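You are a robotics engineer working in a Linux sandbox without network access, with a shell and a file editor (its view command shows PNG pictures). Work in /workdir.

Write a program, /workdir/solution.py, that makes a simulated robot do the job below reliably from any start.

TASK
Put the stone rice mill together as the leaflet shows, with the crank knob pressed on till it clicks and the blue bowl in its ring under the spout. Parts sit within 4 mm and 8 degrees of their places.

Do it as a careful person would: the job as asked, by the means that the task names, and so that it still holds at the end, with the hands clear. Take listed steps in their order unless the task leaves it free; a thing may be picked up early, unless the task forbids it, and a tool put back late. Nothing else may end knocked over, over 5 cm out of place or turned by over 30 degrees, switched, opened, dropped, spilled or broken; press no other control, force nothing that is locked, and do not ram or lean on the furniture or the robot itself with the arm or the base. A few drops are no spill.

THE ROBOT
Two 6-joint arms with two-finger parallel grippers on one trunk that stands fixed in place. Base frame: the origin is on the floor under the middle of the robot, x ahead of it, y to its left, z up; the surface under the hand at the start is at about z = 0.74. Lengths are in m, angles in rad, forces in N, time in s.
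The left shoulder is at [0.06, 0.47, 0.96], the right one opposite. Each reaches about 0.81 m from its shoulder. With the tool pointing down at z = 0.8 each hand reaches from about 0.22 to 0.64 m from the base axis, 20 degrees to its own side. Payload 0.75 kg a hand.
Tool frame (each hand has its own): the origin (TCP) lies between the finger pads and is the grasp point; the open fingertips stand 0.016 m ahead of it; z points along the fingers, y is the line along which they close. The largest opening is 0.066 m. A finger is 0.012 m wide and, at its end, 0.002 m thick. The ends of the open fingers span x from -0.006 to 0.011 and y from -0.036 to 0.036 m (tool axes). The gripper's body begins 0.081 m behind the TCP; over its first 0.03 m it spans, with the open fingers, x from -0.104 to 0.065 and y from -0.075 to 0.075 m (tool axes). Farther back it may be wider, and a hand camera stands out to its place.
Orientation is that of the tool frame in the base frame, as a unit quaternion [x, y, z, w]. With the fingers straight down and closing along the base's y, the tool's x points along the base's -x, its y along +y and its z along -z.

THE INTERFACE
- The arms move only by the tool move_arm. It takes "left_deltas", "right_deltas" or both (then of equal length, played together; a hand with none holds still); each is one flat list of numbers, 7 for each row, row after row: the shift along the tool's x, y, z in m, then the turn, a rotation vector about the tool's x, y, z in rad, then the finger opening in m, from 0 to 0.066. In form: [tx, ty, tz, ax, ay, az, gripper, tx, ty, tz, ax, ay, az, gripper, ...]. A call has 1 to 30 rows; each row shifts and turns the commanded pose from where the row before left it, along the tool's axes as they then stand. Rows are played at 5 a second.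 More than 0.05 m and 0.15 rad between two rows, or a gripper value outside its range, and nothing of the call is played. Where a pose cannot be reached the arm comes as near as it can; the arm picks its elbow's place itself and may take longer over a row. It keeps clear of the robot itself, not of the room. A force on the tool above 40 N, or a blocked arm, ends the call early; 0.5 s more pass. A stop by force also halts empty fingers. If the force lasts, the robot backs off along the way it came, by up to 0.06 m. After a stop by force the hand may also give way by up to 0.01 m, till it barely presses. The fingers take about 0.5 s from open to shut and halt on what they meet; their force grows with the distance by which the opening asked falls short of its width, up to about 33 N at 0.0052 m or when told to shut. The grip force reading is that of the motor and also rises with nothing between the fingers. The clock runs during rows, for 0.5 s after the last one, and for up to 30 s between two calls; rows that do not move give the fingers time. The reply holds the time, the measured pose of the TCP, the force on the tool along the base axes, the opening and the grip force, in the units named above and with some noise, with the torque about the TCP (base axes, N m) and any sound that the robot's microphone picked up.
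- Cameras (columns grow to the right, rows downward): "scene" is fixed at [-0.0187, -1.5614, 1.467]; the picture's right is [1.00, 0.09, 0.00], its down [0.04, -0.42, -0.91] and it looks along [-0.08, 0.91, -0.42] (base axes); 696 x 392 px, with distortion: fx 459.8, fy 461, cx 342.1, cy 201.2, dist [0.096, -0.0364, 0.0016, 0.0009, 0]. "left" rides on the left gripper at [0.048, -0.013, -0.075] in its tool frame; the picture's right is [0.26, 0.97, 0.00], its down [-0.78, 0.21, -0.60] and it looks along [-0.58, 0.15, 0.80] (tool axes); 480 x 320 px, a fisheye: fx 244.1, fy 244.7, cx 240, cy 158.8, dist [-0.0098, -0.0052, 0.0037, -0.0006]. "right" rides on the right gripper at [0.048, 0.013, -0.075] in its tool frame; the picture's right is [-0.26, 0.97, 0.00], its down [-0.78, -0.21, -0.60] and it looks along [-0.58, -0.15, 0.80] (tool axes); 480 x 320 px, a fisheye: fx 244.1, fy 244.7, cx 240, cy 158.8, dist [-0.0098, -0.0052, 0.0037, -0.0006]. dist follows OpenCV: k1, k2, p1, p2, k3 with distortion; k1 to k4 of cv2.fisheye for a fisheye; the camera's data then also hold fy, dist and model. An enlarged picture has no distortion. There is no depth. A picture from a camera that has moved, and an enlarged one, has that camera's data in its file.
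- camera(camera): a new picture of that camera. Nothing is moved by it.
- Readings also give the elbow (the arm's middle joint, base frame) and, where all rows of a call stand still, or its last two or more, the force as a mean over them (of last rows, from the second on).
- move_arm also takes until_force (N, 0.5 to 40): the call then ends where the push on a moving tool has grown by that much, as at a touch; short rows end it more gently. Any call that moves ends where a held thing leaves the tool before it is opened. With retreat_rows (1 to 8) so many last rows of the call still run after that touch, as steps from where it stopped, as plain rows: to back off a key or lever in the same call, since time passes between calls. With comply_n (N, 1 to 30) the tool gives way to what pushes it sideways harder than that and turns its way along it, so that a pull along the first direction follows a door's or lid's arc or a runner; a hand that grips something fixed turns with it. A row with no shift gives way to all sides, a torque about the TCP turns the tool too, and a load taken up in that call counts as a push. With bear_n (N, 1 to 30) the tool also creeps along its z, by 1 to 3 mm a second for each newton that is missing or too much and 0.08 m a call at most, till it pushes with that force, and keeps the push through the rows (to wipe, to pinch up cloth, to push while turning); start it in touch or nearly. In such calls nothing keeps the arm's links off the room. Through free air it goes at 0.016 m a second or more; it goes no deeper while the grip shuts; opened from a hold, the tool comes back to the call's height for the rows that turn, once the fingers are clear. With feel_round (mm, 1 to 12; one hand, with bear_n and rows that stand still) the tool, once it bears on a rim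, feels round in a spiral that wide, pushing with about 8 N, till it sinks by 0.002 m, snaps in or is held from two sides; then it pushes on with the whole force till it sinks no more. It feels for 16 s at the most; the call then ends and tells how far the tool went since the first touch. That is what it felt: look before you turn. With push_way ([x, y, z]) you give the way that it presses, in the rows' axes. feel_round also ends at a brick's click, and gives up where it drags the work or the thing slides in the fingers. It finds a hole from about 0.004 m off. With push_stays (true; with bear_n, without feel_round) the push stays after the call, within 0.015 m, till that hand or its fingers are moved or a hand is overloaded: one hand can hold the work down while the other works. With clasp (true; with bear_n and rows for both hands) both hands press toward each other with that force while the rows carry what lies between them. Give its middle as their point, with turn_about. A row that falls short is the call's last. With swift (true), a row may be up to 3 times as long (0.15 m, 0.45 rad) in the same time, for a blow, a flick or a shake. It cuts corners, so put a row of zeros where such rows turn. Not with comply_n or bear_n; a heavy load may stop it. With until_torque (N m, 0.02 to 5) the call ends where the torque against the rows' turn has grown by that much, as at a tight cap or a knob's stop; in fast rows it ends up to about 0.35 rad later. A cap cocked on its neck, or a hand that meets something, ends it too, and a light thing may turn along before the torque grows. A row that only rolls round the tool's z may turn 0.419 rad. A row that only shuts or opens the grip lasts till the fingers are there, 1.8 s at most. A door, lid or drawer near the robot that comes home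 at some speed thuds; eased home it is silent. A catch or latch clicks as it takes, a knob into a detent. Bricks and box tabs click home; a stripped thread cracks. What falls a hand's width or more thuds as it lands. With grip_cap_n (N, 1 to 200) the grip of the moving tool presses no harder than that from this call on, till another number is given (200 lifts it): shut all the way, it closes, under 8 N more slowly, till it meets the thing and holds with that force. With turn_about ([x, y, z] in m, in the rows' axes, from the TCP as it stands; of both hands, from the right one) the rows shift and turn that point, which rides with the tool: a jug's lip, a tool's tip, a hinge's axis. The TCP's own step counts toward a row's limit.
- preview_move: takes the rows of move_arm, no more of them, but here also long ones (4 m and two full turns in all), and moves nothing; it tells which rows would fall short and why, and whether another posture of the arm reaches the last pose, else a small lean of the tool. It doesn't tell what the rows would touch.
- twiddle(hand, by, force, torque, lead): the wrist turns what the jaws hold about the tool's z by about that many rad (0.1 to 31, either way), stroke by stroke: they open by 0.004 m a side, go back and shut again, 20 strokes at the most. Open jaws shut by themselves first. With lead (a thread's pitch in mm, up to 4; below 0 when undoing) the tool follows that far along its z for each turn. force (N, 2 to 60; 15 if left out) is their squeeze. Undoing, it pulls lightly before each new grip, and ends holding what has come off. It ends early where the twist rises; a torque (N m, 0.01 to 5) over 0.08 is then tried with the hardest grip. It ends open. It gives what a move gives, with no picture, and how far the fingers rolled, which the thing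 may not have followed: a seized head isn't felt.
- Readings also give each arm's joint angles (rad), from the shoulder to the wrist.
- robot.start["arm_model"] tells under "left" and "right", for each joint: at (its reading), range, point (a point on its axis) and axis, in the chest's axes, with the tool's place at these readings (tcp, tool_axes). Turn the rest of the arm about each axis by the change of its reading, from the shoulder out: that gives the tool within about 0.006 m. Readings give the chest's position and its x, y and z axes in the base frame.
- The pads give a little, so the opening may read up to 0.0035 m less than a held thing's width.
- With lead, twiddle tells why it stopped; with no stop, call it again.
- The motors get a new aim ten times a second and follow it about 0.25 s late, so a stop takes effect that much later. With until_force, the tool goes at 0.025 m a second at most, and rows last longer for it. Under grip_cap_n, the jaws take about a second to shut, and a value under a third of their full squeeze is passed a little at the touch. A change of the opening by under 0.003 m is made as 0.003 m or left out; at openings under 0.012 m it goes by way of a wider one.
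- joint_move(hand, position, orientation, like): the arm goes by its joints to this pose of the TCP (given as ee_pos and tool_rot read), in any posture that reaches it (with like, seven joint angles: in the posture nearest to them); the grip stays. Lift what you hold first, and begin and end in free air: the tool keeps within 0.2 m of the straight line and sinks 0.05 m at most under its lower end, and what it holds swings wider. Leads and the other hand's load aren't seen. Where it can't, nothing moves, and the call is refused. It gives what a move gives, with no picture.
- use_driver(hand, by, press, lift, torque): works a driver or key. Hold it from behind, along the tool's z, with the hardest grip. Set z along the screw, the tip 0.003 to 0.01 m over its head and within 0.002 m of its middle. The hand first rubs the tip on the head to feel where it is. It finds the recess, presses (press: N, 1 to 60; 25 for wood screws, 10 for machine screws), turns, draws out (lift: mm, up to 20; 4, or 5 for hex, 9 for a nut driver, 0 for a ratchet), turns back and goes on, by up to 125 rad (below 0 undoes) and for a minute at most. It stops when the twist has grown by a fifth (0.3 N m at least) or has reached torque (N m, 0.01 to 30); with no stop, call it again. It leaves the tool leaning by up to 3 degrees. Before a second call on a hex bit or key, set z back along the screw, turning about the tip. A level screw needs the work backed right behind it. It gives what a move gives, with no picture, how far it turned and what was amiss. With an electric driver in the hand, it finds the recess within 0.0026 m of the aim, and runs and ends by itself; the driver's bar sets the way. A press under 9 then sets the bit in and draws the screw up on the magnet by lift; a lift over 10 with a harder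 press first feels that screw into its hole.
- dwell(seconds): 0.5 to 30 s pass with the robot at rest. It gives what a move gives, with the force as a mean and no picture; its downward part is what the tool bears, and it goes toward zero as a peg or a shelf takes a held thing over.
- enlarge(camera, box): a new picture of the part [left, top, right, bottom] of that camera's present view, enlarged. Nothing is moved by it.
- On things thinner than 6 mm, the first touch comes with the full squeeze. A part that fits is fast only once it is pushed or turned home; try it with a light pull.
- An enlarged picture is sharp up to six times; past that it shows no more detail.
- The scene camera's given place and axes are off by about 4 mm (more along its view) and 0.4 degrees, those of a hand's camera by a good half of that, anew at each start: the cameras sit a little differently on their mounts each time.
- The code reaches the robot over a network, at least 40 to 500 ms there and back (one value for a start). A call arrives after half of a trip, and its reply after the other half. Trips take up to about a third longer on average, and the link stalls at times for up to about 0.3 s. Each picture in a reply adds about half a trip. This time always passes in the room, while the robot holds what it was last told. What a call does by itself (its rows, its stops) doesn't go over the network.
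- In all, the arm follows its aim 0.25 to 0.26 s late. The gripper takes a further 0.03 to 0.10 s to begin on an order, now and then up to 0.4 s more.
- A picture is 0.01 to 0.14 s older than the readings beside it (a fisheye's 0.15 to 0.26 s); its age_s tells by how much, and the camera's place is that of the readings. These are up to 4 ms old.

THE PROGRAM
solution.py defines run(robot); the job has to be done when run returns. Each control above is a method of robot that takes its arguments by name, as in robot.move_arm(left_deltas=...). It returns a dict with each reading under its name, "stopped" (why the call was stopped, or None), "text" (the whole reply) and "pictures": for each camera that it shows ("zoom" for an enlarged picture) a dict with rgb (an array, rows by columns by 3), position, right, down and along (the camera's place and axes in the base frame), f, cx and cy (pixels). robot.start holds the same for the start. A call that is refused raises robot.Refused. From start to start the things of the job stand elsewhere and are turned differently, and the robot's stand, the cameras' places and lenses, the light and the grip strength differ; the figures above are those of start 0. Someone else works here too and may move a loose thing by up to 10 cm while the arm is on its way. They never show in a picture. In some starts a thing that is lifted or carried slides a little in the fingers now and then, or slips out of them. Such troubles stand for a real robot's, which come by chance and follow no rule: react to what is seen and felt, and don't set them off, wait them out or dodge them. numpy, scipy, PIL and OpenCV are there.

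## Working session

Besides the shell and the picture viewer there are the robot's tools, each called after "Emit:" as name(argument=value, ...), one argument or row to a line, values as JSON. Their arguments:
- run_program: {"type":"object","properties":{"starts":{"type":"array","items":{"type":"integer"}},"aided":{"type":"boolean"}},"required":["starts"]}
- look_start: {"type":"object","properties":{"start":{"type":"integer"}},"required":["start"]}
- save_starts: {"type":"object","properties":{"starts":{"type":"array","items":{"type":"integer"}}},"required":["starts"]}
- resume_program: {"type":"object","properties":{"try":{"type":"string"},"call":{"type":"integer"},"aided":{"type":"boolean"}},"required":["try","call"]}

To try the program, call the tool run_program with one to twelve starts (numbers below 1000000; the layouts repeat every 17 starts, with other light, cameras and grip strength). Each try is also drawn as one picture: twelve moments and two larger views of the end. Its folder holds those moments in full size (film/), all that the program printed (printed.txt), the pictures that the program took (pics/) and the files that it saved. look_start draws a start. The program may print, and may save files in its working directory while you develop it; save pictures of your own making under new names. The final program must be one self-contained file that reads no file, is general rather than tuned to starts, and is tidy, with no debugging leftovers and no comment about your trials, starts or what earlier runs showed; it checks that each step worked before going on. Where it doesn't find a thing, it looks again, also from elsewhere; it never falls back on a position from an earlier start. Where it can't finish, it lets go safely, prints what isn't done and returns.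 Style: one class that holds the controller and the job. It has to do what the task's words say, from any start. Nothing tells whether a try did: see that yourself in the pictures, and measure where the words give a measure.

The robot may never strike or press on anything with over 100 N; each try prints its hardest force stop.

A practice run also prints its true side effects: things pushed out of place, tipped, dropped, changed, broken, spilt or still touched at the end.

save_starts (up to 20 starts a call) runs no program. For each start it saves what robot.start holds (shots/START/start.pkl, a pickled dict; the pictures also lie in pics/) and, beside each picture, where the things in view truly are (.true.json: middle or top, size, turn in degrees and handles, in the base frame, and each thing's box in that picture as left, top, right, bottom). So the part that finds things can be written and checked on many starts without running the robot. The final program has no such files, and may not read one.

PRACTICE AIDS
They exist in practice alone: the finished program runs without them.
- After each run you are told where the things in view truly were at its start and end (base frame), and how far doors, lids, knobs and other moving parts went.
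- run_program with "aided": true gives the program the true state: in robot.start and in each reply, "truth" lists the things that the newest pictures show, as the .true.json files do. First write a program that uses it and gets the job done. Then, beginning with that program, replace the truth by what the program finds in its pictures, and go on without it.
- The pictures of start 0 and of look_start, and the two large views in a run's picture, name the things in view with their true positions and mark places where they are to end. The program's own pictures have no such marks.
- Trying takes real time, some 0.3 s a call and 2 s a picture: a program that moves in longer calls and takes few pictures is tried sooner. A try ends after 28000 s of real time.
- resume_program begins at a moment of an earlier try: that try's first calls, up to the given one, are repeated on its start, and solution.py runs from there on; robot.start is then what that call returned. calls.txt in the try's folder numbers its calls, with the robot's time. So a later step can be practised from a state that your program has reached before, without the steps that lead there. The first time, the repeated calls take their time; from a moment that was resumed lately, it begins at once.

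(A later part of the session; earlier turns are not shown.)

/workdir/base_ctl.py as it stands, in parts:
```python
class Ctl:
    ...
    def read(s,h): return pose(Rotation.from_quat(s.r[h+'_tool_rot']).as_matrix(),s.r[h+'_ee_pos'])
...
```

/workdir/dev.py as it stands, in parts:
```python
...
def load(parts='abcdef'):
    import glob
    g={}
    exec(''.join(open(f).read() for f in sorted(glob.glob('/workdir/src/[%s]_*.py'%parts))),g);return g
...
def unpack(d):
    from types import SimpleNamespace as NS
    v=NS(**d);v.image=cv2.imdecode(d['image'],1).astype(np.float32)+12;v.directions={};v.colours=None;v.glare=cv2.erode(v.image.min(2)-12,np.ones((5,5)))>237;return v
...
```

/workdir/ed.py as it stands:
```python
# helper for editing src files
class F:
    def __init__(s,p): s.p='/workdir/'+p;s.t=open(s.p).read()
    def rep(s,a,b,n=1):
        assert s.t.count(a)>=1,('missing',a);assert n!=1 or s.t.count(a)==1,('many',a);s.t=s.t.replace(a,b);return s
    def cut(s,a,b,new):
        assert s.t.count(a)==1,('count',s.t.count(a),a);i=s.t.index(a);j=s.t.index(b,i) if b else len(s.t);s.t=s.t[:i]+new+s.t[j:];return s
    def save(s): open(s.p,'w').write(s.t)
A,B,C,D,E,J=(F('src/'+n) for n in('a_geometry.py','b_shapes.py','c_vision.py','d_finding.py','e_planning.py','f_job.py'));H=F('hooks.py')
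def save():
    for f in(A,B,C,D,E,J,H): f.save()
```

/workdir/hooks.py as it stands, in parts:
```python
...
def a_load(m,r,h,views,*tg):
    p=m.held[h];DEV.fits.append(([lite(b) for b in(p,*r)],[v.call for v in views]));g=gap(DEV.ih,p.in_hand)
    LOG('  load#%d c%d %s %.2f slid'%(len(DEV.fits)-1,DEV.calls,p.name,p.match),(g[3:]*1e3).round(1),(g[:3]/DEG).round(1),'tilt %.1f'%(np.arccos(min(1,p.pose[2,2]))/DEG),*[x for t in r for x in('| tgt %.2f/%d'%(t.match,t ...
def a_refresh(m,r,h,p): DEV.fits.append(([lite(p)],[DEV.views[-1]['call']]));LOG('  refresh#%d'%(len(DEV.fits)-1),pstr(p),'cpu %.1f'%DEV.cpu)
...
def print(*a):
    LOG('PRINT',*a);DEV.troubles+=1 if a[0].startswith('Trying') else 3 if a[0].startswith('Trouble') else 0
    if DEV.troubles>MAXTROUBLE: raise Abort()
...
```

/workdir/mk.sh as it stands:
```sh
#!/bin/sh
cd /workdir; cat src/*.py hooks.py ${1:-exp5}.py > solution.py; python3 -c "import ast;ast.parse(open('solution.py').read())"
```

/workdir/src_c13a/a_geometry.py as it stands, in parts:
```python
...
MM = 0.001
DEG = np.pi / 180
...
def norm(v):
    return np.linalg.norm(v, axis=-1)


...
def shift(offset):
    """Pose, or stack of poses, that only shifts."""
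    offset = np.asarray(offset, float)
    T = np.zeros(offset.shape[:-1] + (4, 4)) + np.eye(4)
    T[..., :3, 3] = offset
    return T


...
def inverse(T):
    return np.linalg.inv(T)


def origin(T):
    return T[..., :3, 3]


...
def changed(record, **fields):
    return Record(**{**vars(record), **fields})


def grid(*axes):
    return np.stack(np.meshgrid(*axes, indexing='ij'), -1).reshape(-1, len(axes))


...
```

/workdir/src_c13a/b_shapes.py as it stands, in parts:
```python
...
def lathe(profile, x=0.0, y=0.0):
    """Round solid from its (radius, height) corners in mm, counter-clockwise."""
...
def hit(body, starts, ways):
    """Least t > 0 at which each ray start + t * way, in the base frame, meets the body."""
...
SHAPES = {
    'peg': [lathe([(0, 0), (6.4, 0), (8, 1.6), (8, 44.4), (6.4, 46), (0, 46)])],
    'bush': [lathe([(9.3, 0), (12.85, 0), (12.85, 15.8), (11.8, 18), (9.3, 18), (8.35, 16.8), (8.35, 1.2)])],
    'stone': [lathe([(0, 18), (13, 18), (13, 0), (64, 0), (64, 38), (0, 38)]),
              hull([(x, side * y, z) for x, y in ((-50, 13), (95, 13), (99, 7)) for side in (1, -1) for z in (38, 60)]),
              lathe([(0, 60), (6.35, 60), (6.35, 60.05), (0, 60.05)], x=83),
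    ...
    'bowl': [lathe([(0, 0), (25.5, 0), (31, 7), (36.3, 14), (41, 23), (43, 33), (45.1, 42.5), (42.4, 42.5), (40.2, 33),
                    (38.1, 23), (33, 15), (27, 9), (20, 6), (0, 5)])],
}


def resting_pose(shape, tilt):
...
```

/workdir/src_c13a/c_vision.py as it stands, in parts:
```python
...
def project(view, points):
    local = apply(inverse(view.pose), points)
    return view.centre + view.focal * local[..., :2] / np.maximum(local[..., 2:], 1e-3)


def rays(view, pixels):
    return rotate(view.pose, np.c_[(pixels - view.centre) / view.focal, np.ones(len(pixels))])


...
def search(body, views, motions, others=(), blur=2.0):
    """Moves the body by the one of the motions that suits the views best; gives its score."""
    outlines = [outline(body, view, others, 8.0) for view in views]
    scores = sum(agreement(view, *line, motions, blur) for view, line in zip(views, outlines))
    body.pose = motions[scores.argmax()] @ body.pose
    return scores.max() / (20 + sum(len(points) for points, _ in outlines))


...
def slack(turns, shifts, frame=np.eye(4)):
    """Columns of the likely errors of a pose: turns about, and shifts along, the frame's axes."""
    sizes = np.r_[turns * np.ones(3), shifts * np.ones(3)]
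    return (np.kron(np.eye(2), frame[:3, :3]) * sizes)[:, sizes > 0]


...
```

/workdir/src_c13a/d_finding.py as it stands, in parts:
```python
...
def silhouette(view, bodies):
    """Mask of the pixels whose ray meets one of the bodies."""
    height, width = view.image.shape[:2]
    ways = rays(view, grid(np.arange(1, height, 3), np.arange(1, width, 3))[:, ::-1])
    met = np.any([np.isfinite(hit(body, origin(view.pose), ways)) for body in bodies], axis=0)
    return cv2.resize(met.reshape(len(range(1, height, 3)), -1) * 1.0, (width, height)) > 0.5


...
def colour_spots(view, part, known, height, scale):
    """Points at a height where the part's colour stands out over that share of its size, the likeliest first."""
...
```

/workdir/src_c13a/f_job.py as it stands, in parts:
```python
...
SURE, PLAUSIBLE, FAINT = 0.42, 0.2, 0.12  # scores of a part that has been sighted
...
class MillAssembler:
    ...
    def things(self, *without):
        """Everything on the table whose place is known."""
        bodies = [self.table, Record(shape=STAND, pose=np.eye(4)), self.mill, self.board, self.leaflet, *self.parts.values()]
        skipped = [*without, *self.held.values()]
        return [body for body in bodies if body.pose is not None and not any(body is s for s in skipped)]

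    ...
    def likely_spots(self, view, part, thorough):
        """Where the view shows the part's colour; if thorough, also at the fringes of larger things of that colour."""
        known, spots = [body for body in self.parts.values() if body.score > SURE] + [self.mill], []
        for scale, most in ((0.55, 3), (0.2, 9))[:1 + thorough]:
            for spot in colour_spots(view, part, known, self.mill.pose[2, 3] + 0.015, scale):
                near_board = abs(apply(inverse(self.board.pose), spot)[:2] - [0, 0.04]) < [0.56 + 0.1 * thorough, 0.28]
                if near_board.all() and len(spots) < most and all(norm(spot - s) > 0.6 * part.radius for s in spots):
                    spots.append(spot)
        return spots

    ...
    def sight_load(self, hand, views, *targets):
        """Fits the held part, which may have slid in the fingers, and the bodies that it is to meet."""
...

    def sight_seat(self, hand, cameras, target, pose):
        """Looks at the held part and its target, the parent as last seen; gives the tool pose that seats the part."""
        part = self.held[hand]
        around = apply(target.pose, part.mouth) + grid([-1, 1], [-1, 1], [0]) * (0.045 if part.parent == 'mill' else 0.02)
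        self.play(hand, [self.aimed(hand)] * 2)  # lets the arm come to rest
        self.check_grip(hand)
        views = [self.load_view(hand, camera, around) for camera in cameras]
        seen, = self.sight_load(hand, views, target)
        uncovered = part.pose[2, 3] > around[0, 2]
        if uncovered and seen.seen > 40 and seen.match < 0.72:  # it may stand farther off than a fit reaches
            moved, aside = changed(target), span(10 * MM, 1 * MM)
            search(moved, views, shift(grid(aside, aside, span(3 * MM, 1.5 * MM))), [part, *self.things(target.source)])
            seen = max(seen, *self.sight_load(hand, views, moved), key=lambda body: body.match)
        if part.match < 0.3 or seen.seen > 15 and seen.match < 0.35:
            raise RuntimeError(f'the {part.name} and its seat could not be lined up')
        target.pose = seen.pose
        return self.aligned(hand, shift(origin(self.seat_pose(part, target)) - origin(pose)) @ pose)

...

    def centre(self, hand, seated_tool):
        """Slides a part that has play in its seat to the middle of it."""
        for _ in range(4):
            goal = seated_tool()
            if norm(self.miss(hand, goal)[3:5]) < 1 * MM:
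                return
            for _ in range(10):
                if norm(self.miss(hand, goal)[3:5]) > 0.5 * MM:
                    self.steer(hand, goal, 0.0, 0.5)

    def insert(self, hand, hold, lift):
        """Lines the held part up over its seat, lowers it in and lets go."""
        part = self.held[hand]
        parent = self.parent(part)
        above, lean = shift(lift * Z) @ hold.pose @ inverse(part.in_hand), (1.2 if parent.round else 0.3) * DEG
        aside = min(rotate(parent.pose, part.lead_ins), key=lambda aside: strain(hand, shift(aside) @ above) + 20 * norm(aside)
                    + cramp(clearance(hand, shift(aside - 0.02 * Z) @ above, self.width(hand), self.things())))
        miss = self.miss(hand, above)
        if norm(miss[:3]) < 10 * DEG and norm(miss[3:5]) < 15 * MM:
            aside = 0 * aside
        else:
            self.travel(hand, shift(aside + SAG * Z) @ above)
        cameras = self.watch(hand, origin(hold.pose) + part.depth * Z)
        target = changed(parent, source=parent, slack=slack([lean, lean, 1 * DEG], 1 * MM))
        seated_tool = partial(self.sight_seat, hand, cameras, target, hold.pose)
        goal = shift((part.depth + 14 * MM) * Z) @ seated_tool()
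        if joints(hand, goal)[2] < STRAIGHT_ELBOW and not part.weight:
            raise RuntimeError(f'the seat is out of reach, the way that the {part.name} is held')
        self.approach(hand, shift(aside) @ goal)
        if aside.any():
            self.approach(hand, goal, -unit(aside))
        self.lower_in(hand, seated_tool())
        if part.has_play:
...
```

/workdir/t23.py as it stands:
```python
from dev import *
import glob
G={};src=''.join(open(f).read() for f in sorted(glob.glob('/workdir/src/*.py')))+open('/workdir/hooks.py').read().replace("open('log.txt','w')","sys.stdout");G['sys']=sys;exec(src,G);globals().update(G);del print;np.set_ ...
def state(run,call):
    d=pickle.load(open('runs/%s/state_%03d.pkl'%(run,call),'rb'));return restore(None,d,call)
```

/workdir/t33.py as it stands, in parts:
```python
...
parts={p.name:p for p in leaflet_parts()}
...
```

```bash
cd /workdir; awk '/did not stay/{f=1} f' runs/065_start304/log.txt | grep -v "^    s[0-9]" | cut -c1-110 | awk 'NR<75'
```

```text
  RAISE insert the knob did not stay in its seat
PRINT Trouble: the knob did not stay in its seat.
  fingers 712 66.0 -> 65.9  0N
SNAP 714 
  SEEK knob [0.49 0.36 1.  ]
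  confirm#88 knob 0.32/152 0.86 [-2.3  5.4 -2.3] False
  scan 716 left [0.49 0.36 1.  ]
    identify#89 knob 0.05 [726.  456.5 753. ] t90 y-152 cpu 1.1
    identify#90 knob 0.07 [734.1 253.2 753.3] t84 y155 cpu 1.2
    identify#91 knob 0.11 [718.2 260.4 750.1] t0 y0 cpu 1.2
    identify#92 knob 0.05 [741.  576.6 752.8] t88 y-22 cpu 1.0
    identify#93 knob 0.07 [735.4 253.1 753.7] t90 y154 cpu 1.0
    identify#94 knob 0.02 [725.3 473.9 750.1] t0 y0 cpu 1.0
    identify#95 knob 0.13 [718.1 259.7 750.1] t0 y0 cpu 2.1
    identify#96 knob 0.07 [718.3 349.1 753. ] t90 y-95 cpu 1.0
    identify#97 knob 0.02 [745.6 312.6 750.1] t0 y0 cpu 0.9
  scan 729 left [0.49 0.48 1.  ]
    identify#98 knob 0.03 [742.7 586.8 753.2] t85 y7 cpu 1.0
    identify#99 knob 0.05 [730.3 451.6 752.8] t96 y4 cpu 1.0
    identify#100 knob 0.04 [717.7 336.  753.1] t87 y139 cpu 0.9
    identify#101 knob 0.04 [728.2 477.4 750.1] t0 y0 cpu 0.9
    identify#102 knob 0.02 [744.9 479.  750.1] t0 y0 cpu 1.0
    identify#103 knob 0.04 [725.  583.2 750.1] t0 y0 cpu 1.0
    identify#104 knob 0.01 [753.1 353.7 753.1] t87 y-112 cpu 1.0
    identify#105 knob 0.06 [720.7 428.6 750. ] t0 y0 cpu 1.0
    identify#106 knob 0.05 [720.2 428.8 750.1] t0 y0 cpu 0.9
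  scan 740 left [0.49 0.24 1.  ]
    identify#107 knob 0.09 [735.9 258.2 753. ] t90 y161 cpu 1.0
    identify#108 knob 0.05 [732.  472.  753.5] t91 y153 cpu 1.0
    identify#109 knob 0.14 [718.8 263.3 750. ] t0 y0 cpu 1.0
    identify#110 knob 0.08 [734.6 258.1 753.2] t88 y159 cpu 1.0
    identify#111 knob 0.12 [718.6 263.3 750. ] t0 y0 cpu 1.0
    identify#112 knob 0.02 [723.5 474.1 753.1] t89 y168 cpu 0.9
    identify#113 knob 0.04 [722.6 320.3 752.9] t94 y-11 cpu 0.9
    identify#114 knob 0.05 [721.2 346.3 753.3] t89 y-67 cpu 1.0
    identify#115 knob 0.04 [722.7 346.8 753.2] t91 y-71 cpu 1.0
  scan 751 left [0.37 0.36 1.  ]
    identify#116 knob 0.05 [735.7 453.  752.8] t88 y-2 cpu 0.9
    identify#117 knob 0.05 [749.  252.1 753. ] t87 y164 cpu 1.8
    identify#118 knob 0.26 [758.7 343.8 753.2] t89 y-96 cpu 1.0
    identify#119 knob 0.06 [748.8 251.1 752.8] t86 y158 cpu 2.4
    identify#120 knob 0.02 [719.7 471.8 750.1] t180 y180 cpu 1.0
    identify#121 knob 0.03 [738.3 472.8 753.6] t92 y175 cpu 1.0
    identify#122 knob 0.12 [724.8 429.7 750.1] t0 y0 cpu 1.0
    identify#123 knob 0.23 [768.8 342.6 753. ] t89 y-96 cpu 1.0
    identify#124 knob 0.40 [729.2 346.9 753.7] t89 y-97 cpu 1.1
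  scan 762 left [0.61 0.36 1.  ]
    identify#125 knob 0.04 [718.3 617.7 752.9] t92 y173 cpu 1.0
    identify#126 knob 0.04 [715.8 432.1 750.1] t0 y0 cpu 1.0
    identify#127 knob 0.06 [732.9 254.1 753.2] t84 y164 cpu 1.0
    identify#128 knob 0.01 [709.6 326.7 750.1] t180 y180 cpu 1.2
    identify#129 knob 0.01 [718.7 475.2 753.3] t91 y-12 cpu 1.0
    identify#130 knob 0.11 [716.5 259.5 750.1] t0 y0 cpu 1.0
    identify#131 knob 0.00 [748.3 364.1 750.1] t0 y0 cpu 1.0
    identify#132 knob 0.02 [757.3 478.5 753.5] t93 y-18 cpu 0.9
    identify#133 knob 0.01 [716.  338.3 750.1] t180 y180 cpu 1.0
  scan 773 left [0.37 0.53 0.75]
  scan 777 left [0.55 0.55 0.75]
  scan 781 left [0.33 0.31 0.75]
    identify#134 knob 0.01 [690.3 429.3 776. ] t89 y81 cpu 0.6
  scan 786 right [ 0.37 -0.03  0.75]
  scan 790 right [ 0.55 -0.05  0.75]
  scan 794 right [0.33 0.19 0.75]
    identify#135 knob 0.09 [687.5 279.  776. ] t89 y-54 cpu 2.2
  scan 799 left [0.31 0.67 0.75]
  scan 801 left [0.55 0.71 0.75]
  scan 803 left [0.59 0.35 0.75]
    identify#136 knob 0.05 [727.2 455.8 751.4] t85 y-172 cpu 1.2
    identify#137 knob 0.05 [737.7 253.4 752.4] t88 y170 cpu 1.0
    identify#138 knob 0.05 [719.  258.4 750.2] t0 y0 cpu 1.1
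    identify#139 knob 0.04 [735.4 250.  752.9] t87 y151 cpu 1.1
    identify#140 knob 0.01 [724.  482.3 753.5] t86 y-12 cpu 1.0
    identify#141 knob 0.06 [719.6 258.4 750.1] t0 y0 cpu 0.9
    identify#142 knob 0.02 [746.6 311.7 750. ] t0 y0 cpu 1.0
```

```bash
cd /workdir; for f in runs/0[3-6]*_start*/log.txt; do awk -v f=${f:5:13} '/^PLAN/{p=$2;n=0} /carried|insert|set_down|load#/{n++} /STOP.*left the tool/{getline; getline; getline; s=""; for(i=0;i<8;i++){ if($0~/SEEK/){s=$0;break}; getline}; print f,p,"steps after pick",n,s}' $f; done | cut -c1-120; grep -l "did not stay\|not rightly\|no longer" runs/0[4-6]*_start*/log.txt | wc -l; grep -h "did not stay\|not rightly\|no longer\|not found" runs/0[4-6]*_start*/log.txt | grep PRINT | sort | uniq -c; sed -n '/^def silhouette/,/^def colour_spots/p' src/d_finding.py; sed -n 1,30p src/d_finding.py
```

```text
035_start117/ bush steps after pick 0   SEEK bush [ 0.35 -0.05  0.79]
035_start118/ stone steps after pick 1   SEEK stone [0.59 0.24 0.84]
042_start146/ hopper steps after pick 1   SEEK hopper [ 0.55 -0.44  0.87]
046_start200/ bush steps after pick 0   SEEK bush [ 0.47 -0.36  0.8 ]
046_start200/ bush steps after pick 0   SEEK bush [ 0.37 -0.06  0.79]
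047_start212/ stone steps after pick 1   SEEK stone [0.38 0.11 0.82]
047_start217/ bush steps after pick 0   SEEK bush [ 0.37 -0.06  0.79]
054_start247/ peg steps after pick 4   SEEK peg [0.5  0.15 0.88]
054_start250/ bush steps after pick 1   SEEK bush [ 0.4  -0.19  0.88]
054_start250/ bush steps after pick 0   SEEK bush [ 0.38 -0.19  0.8 ]
054_start250/ stone steps after pick 1 
062_start264/ bush steps after pick 1   SEEK bush [ 0.39 -0.1   0.79]
064_start274/ stone steps after pick 1   SEEK stone [0.7  0.35 0.87]
064_start276/ bush steps after pick 0   SEEK bush [ 0.3  -0.25  0.8 ]
064_start276/ stone steps after pick 1   SEEK stone [0.58 0.35 0.84]
064_start278/ bush steps after pick 0   SEEK bush [ 0.54 -0.19  0.8 ]
5
      3 PRINT Trouble: the bowl did not stay in its seat.
      3 PRINT Trouble: the grip did not stay in its seat.
      5 PRINT Trouble: the hopper was not found.
      1 PRINT Trouble: the knob did not stay in its seat.
      1 PRINT Trouble: the knob is not rightly in the fingers.
      2 PRINT Trouble: the knob was not found.
def silhouette(view, bodies):
    """Mask of the pixels whose ray meets one of the bodies."""
    height, width = view.image.shape[:2]
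    ways = rays(view, grid(np.arange(1, height, 3), np.arange(1, width, 3))[:, ::-1])
    met = np.any([np.isfinite(hit(body, origin(view.pose), ways)) for body in bodies], axis=0)
    return cv2.resize(met.reshape(len(range(1, height, 3)), -1) * 1.0, (width, height)) > 0.5


def on_level(view, pixel, height):
    way = rays(view, np.array([pixel], float))[0]
    return origin(view.pose) + way * (height - view.pose[2, 3]) / min(way[2], -0.05)


def colour_spots(view, part, known, height, scale):


def sight_mill(view, guess, reach):
    """The mill base as one view shows it, when that camera may be turned by up to reach, or None."""
    mill, eye = Record(shape=MILL, pose=guess), origin(view.pose)
    along = unit(middle_of(mill) - eye)
    across = unit(np.cross(along, Z))
    axes = np.array([across, np.cross(along, across), along])
    for swing, step, roll, blur in ((reach, 0.012, reach / 2, 3.0), (0.02, 0.005, 0.025, 1.5)):
        options = grid(span(swing, step), span(swing, step), span(roll, 0.03), span(reach / 20, 0.008))
        search(mill, [view], twist(np.c_[options[:, :3] @ axes, np.outer(options[:, 3], along)], eye), blur=blur)
    for _ in range(2):
        fit([(mill, slack(3 * DEG, 10 * MM))], [view])
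    plate, basin = changed(mill, shape=MILL[1:]), changed(mill, shape=[BASIN])  # the basin alone fits at any turn
    return mill if mill.match > 0.5 and search(plate, [view], np.eye(4)[None], [basin], 1.0) > 0.28 else None


def spot_mill(view, height):
    """The mill base anywhere on the table: first its round basin, then the way it is turned."""
    angles = np.linspace(0, 2 * np.pi, 48, endpoint=False)
    circle = np.c_[np.cos(angles), np.sin(angles), 0 * angles]
    points = np.concatenate([r * MM * circle + 112 * MM * Z for r in (100, 91, 64)])
    places = shift(grid(np.arange(0.25, 0.85, 0.006), np.arange(-0.55, 0.6, 0.006), height + span(0.025, 0.025)))
    places = places[in_picture(view, project(view, origin(places) + 0.11 * Z))]
    place = places[agreement(view, points, np.tile(np.cross(Z, circle), (3, 1)), places, 2.0).argmax()]
    turned = [Record(shape=MILL, pose=place @ spin(Z, yaw)) for yaw in np.arange(0, 360, 4) * DEG]
    nudges = shift(grid(span(4 * MM, 4 * MM), span(4 * MM, 4 * MM), [0]))
    return sight_mill(view, max(turned, key=lambda mill: search(mill, [view], nudges, blur=3.0)).pose, 0.04)
```

```bash
cd /workdir; export OMP_NUM_THREADS=1; grep -n "silhouette\|colour_spots" src/*.py; grep -n "\.source" src/*.py hooks.py | cut -c1-140; sed -n '/^def changed/,/^$/p' src/*.py
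```

```text
src/d_finding.py:80:def silhouette(view, bodies):
src/d_finding.py:93:def colour_spots(view, part, known, height, scale):
src/d_finding.py:95:    hidden = cv2.dilate(silhouette(view, [*known, *view.blockers]) * 1.0, np.ones((7, 7))) > 0
src/f_job.py:374:            for spot in colour_spots(view, part, known, self.mill.pose[2, 3] + 0.015, scale):
src/f_job.py:467:        others = self.things(*(target.source for target in targets))
src/f_job.py:629:            search(moved, views, shift(grid(aside, aside, span(3 * MM, 1.5 * MM))), [part, *self.things(target.source)])
hooks.py:64:    LOG('  load#%d c%d %s %.2f slid'%(len(DEV.fits)-1,DEV.calls,p.name,p.match),(g[3:]*1e3).round(1),(g[:3]/DEG).round(1),'tilt 
def changed(record, **fields):
    return Record(**{**vars(record), **fields})
```

```bash
cd /workdir; export OMP_NUM_THREADS=1; cat > t72.py <<'E'
import glob,re,numpy as np
n=0
for f in sorted(glob.glob('runs/0[3-6]*_start*/log.txt')):
    L=open(f).read().split('\n')
    for a,b in zip(L,L[1:]):
        r=r'#(\d+) c(\d+) (\w+) .*tgt ([\d.]+)/(\d+) \[(.*?)\]';p,q=re.search(r,a),re.search(r,b)
        if p and q and p[2]==q[2]:
            d=np.array(q[6].split(),float)-np.array(p[6].split(),float);n+=1
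            if np.linalg.norm(d[:2])>1.2: print(f[5:-8],p[1],p[3],p[4],q[4],p[5],d.round(1))
print(n)
E
python3 t72.py
```

```text
040_start127 6 grip 0.51 0.87 83 [ 3.   2.3 -3.1]
040_start127 9 grip 0.71 0.70 117 [1.7 1.2 1.6]
040_start127 16 grip 0.70 0.88 179 [ 1.3  1.3 -3. ]
040_start127 19 grip 0.65 0.70 105 [2.7 2.  1.1]
040_start127 26 grip 0.62 0.88 181 [ 0.1  1.3 -3.6]
041_start127 6 grip 0.49 0.87 83 [ 3.9  3.1 -3.6]
042_start144 69 grip 0.72 0.64 117 [-2.9  2.9  1.8]
042_start145 26 peg 0.71 0.69 802 [0.4 1.3 0.2]
042_start151 37 bush 0.59 0.63 52 [-5.4  0.7  4.7]
044_start157 76 bush 0.66 0.73 50 [-2.4  2.1  2.5]
045_start174 45 bush 0.58 0.68 51 [-1.6 -1.5 -1.1]
045_start178 93 hopper 0.66 0.80 389 [ 2.4 -1.4 -1.5]
045_start180 89 bowl 0.71 0.71 685 [ 3.8 -1.6 -1.8]
045_start180 91 bowl 0.68 0.73 653 [ 2.8 -1.3 -1.3]
045_start180 99 bowl 0.70 0.69 784 [ 2.7 -1.4 -1.2]
045_start180 101 bowl 0.70 0.66 779 [ 2.  -1.1 -0.6]
045_start180 103 bowl 0.68 0.73 677 [ 2.5 -0.7 -1.1]
045_start185 45 bush 0.61 0.72 55 [-1.9  0.6 -0.3]
046_start188 26 bush 0.68 0.76 54 [ 6.2  5.4 -3.8]
046_start191 77 bush 0.67 0.64 49 [-4.5  0.1  4.5]
046_start196 85 knob 0.56 0.86 61 [ 2.  -1.7 -0.2]
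047_start198 95 bowl 0.65 0.68 748 [-1.7  0.5  0. ]
051_start230 107 hopper 0.62 0.80 318 [ 1.5  1.9 -0.9]
062_start5074 94 hopper 0.57 0.76 380 [ 1.2  0.9 -1.6]
065_start304 84 knob 0.71 0.74 67 [-0.9 -2.2  1.6]
140
```

```bash
cd /workdir; export OMP_NUM_THREADS=1; cat > e1.py <<'E'
from ed import *
B.rep("""(33, 15), (27, 9), (20, 6), (0, 5)])],
}
""","""(33, 15), (27, 9), (20, 6), (0, 5)])],
}
CRANK = [*SHAPES['pin'], lathe(SHAPES['grip'][0].corners / MM + [0, 27])]  # the pin with the grip on it
""")
D.cut("def silhouette(view, bodies):","def on_level",'''def silhouette(view, bodies, backdrops):
    """Mask of the pixels whose ray meets one of the bodies sooner than any of the backdrops."""
    height, width = view.image.shape[:2]
    ways = rays(view, grid(np.arange(1, height, 3), np.arange(1, width, 3))[:, ::-1])
    near, far = (np.min([np.full(len(ways), np.inf), *(hit(body, origin(view.pose), ways) for body in group)], axis=0)
                 for group in (bodies, backdrops))
    return cv2.resize((near < far).reshape(len(range(1, height, 3)), -1) * 1.0, (width, height)) > 0.5


''')
D.rep("def colour_spots(view, part, known, height, scale):","def colour_spots(view, part, known, backdrops, height, scale):")
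D.rep("silhouette(view, [*known, *view.blockers])","silhouette(view, [*known, *view.blockers], backdrops)")
J.rep('''        """Where the view shows the part's colour; if thorough, also at the fringes of larger things of that colour."""
        known, spots = [body for body in self.parts.values() if body.score > SURE] + [self.mill], []
''','''        """Where the view shows the part's colour.

        If thorough, that is also on the grey stones and at the fringes of larger things of that colour.
        """
        known, spots = [body for body in self.parts.values() if body.score > SURE] + [self.mill], []
        stones = [changed(body, shape=body.shape[:1]) for body in known if not body.round]
        backdrops = stones if thorough and 'grey' not in part.colours else []
''')
J.rep("colour_spots(view, part, known, self.mill","colour_spots(view, part, known, backdrops, self.mill")
J.rep("others = self.things(*(target.source for target in targets))","others = self.things(*(source for target in targets for source in target.sources))")
J.rep("[part, *self.things(target.source)])\n            seen = max(seen, *self.sight_load(hand, views, moved), key=lambda body: body.match)",
      "[part, *self.things(*target.sources)])\n            rival, = self.sight_load(hand, views, moved)\n            seen = rival if rival.match > seen.match + 0.12 else seen")
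J.rep("""    def sight_seat(self, hand, cameras, target, pose):""","""    def target_of(self, part):
        \"\"\"What the part is lined up with: its parent and, for the knob, the grip that hides most of the pin.\"\"\"
        parent = self.parent(part)
        lean = (1.2 if parent.round else 0.3) * DEG
        target = changed(parent, sources=[parent], slack=slack([lean, lean, 1 * DEG], 1 * MM))
        return changed(target, shape=CRANK, sources=[parent, self.parts['grip']]) if part.name == 'knob' else target

    def sight_seat(self, hand, cameras, target, pose):""")
J.rep("""        parent = self.parent(part)
        above, lean = shift(lift * Z) @ hold.pose @ inverse(part.in_hand), (1.2 if parent.round else 0.3) * DEG
""","""        parent, target = self.parent(part), self.target_of(part)
        above = shift(lift * Z) @ hold.pose @ inverse(part.in_hand)
""")
J.rep("""        target = changed(parent, source=parent, slack=slack([lean, lean, 1 * DEG], 1 * MM))
        seated_tool""","""        seated_tool""")
H.rep("t.source.pose","t.sources[0].pose")
save()
E
python3 e1.py; ./mk.sh; grep -n "^SNAP" runs/065_start304/log.txt | tail -14 | head -8; cat > t73.py <<'E'
from t23 import *
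run='065_start304';D=pickle.load(open('runs/%s/data.pkl'%run,'rb'));V={v['call']:v for v in D['views']}
m=state(run,641);knob=m.parts['knob'];m.held['left']=knob;target=m.target_of(knob)
for id in(83,84,86):
    bodies,calls=D['fits'][id];views=[unpack(V[c]) for c in calls];knob.in_hand=inverse(views[0].tool)@bodies[0].pose
    seen,=m.sight_load('left',views,target);target.pose=seen.pose
m=state(run,714);knob=m.parts['knob'];knob.score=0
for c in sorted(V):
    if c in (717,730,741,752,763,782,804):
        v=unpack(V[c]);sp=m.likely_spots(v,knob,True);true=project(v,np.array([.4485,.2785,.911]))
        print(c,true.round(),[int(norm(project(v,s)-true)) for s in sp])
E
python3 t73.py
```

```text
131:SNAP 186 
191:SNAP 252 
344:SNAP 421 
405:SNAP 485 
472:SNAP 558 
511:SNAP 597 
554:SNAP 641 
625:SNAP 714 
  load#0 c641 knob 0.91 slid [ 0.  0. -0.] [0. 0. 0.] tilt 0.7 | tgt 0.82/166 [-0.7 -0.2 -1.6] rel [ 0.9 -1.5 36.5] cpu 0.3
  load#1 c641 knob 0.88 slid [-0.  -0.1  0. ] [ 0.1 -0.   0.1] tilt 0.8 | tgt 0.82/159 [-0.7 -0.6 -1.2] rel [-1.3 -2.9 14.4] cpu 0.3
  load#2 c641 knob 0.65 slid [-1.1 -0.2  1.2] [-0.2 -0.6 -0.3] tilt 3.0 | tgt 0.82/83 [ 0.3  0.6 -0.4] rel [ -2.3 -10.   -4.7] cpu 1.6
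717 [199. 195.] [171, 122, 105, 188, 224, 117, 99, 135, 123]
730 [ 86. 143.] [279, 208, 165, 228, 222, 175, 14, 196, 9]
741 [296. 190.] [122, 166, 103, 119, 177, 100, 118, 127, 125]
752 [225. 274.] [132, 68, 92, 63, 149, 63, 142, 8, 122]
763 [174.  46.] [319, 239, 189, 214, 272, 261, 189, 162, 197]
782 [262. 393.] [122, 8]
804 [131. 156.] [16, 281, 221, 213, 191, 203, 304, 22, 224]
```

```bash
cd /workdir; echo "065_start304 714" > resume.txt
```

```text
(no output)
```

Emit:
resume_program(
  try="065_start304",
  call=714,
)

```text
start 304: the program ran to its end; ended at 1287 s after 338 calls; force stops 0; side effects: none; picture: runs/066_start304/film.png
truly, at the start (base frame, m): mill base middle [0.496, 0.222, 0.808], turned -89.0 degrees; pivot peg middle [0.294, -0.199, 0.748], turned -179.0 degrees; bronze bush middle [0.353, -0.058, 0.761], turned 178.0 degrees; top stone middle [0.538, 0.52, 0.782], turned -128.0 degrees; crank pin middle [0.295, 0.072, 0.797], turned 132.0 degrees; crank grip middle [0.391, 0.505, 0.779], turned 57.0 degrees; rice hopper middle [0.578, 0.005, 0.785], turned 31.0 degrees; small blue bowl middle [0.325, 0.195, 0.773], turned 67.0 degrees; crank knob middle [0.236, 0.298, 0.75], turned -32.0 degrees; mill board middle [0.456, 0.248, 0.753], turned -89.0 degrees
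truly, at the end (base frame, m): mill base middle [0.496, 0.222, 0.808], turned -89.0 degrees; bronze bush middle [0.494, 0.279, 0.873], turned -108.0 degrees; top stone middle [0.493, 0.297, 0.894], turned 90.0 degrees; crank pin middle [0.493, 0.363, 0.949], turned -178.0 degrees; crank grip middle [0.492, 0.363, 0.956], turned 45.0 degrees; rice hopper middle [0.455, 0.279, 0.921], turned 47.0 degrees; small blue bowl middle [0.502, 0.109, 0.785], turned 78.0 degrees; crank knob middle [0.493, 0.363, 0.996], turned 136.0 degrees; purple puto pack middle [0.446, -0.485, 0.762], turned 3.0 degrees; mill board middle [0.456, 0.248, 0.753], turned -89.0 degrees
```

```bash
cd /workdir; grep -v "^    s[0-9]" runs/066_start304/log.txt | grep -v "identify#.* 0\.[01]" | cut -c1-170 | awk '/PLAN hopper/{exit} {print}' | grep -v "carried\|rose\|fingers\|bear\|approached\|^    press" | head -60
```

```text
SNAP 714 
  SEEK knob [0.49 0.36 1.  ]
  confirm#0 knob 0.30/151 0.86 [-2.5  5.5 -2.6] False
  scan 716 left [0.49 0.36 1.  ]
  scan 729 left [0.49 0.48 1.  ]
    identify#14 knob 0.77 [447.6 281.7 913.4] t83 y172 cpu 2.1
surveyed 735 cpu 0 
   knob 1.00 [447.6 281.7 913.4] t83 y172
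    review#15 hopper 0.82 [575.6   4.8 784.7] t0 y0
PLAN knob left cost 4.3 33 seat t=922 cpu 1.4
  refresh#16 knob 1.00 [447.6 281.  911.3] t83 y172 cpu 0.9
  RAISE approach the left hand met something on its way
PRINT Trouble: the left hand met something on its way.
SNAP 758 
    review#17 bowl 1.24 [321.7 195.5 772.6] t0 y0
PLAN knob left cost 4.9 28 seat t=957 cpu 2.6
  refresh#18 knob 1.00 [447.7 281.  910.7] t82 y172 cpu 0.8
  RAISE approach the left hand met something on its way
PRINT Trouble: the left hand met something on its way.
SNAP 782 
    review#19 bowl 1.25 [321.7 195.4 772.7] t0 y0
PLAN knob left cost 10.1 7 [0.31 0.05 0.77] t=982 cpu 4.9
  refresh#20 knob 1.00 [447.9 281.5 910.7] t82 y171 cpu 0.7
 set_down 799 15
  watch 2 0.24
  load#21 c803 knob 0.78 slid [-0.3 -0.3 -0.8] [0.  1.6 0.1] tilt 88.4 cpu 0.1
  pressed c817 to 0.7
SNAP 820 
    review#22 knob 0.52 [319.9  50.1 765.4] t90 y39
    review#23 bowl 1.23 [321.6 195.5 772.5] t0 y0
PLAN knob left cost 4.4 45 seat t=1039 cpu 0.9
  refresh#24 knob 1.00 [320.2  52.1 764.8] t90 y40 cpu 0.8
 insert 843 45^ [-0.58  0.42  1.38  0.73  1.64  1.17]
  watch 2 0.51
  load#25 c848 knob 0.91 slid [-0.9  0.  -1.3] [-0.6 -0.  -0.6] tilt 0.2 | tgt 0.77/130 [ 0.4  2.4 -1.1] rel [-1.8 -5.2 34.4] cpu 0.3
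  load#26 c859 knob 0.92 slid [ 0.  -0.1 -0.2] [0. 0. 0.] tilt 0.1 | tgt 0.84/141 [ 2.2  5.9 -3.4] rel [-1.8 -3.4 15.5] cpu 0.3
  pressed c871 to 1.0
  load#27 c874 knob 0.90 slid [-0.  0. -0.] [ 0.1 -1.4  0.1] tilt 0.8 | tgt 0.92/91 [ 3.   7.  -3.7] rel [ 0.4 -0.4 -6.1] cpu 0.3
  confirm#28 knob 0.91/209 0.86 [-1.1 -1.1  2. ] True
  poke left [ 0.  0. 21.] [-0.  0. -1.]
  watch 2 0.52
  pressed c908 to -1.1
  TEXT heard: snap
  stone#29 c923 left -0.1 match 0.84 [ 0.08 -1.79]
SNAP 923 
    review#30 bowl 1.24 [321.7 195.4 772.6] t0 y0
```

```bash
cd /workdir; rm resume.txt; ./mk.sh
```

```text
(no output)
```

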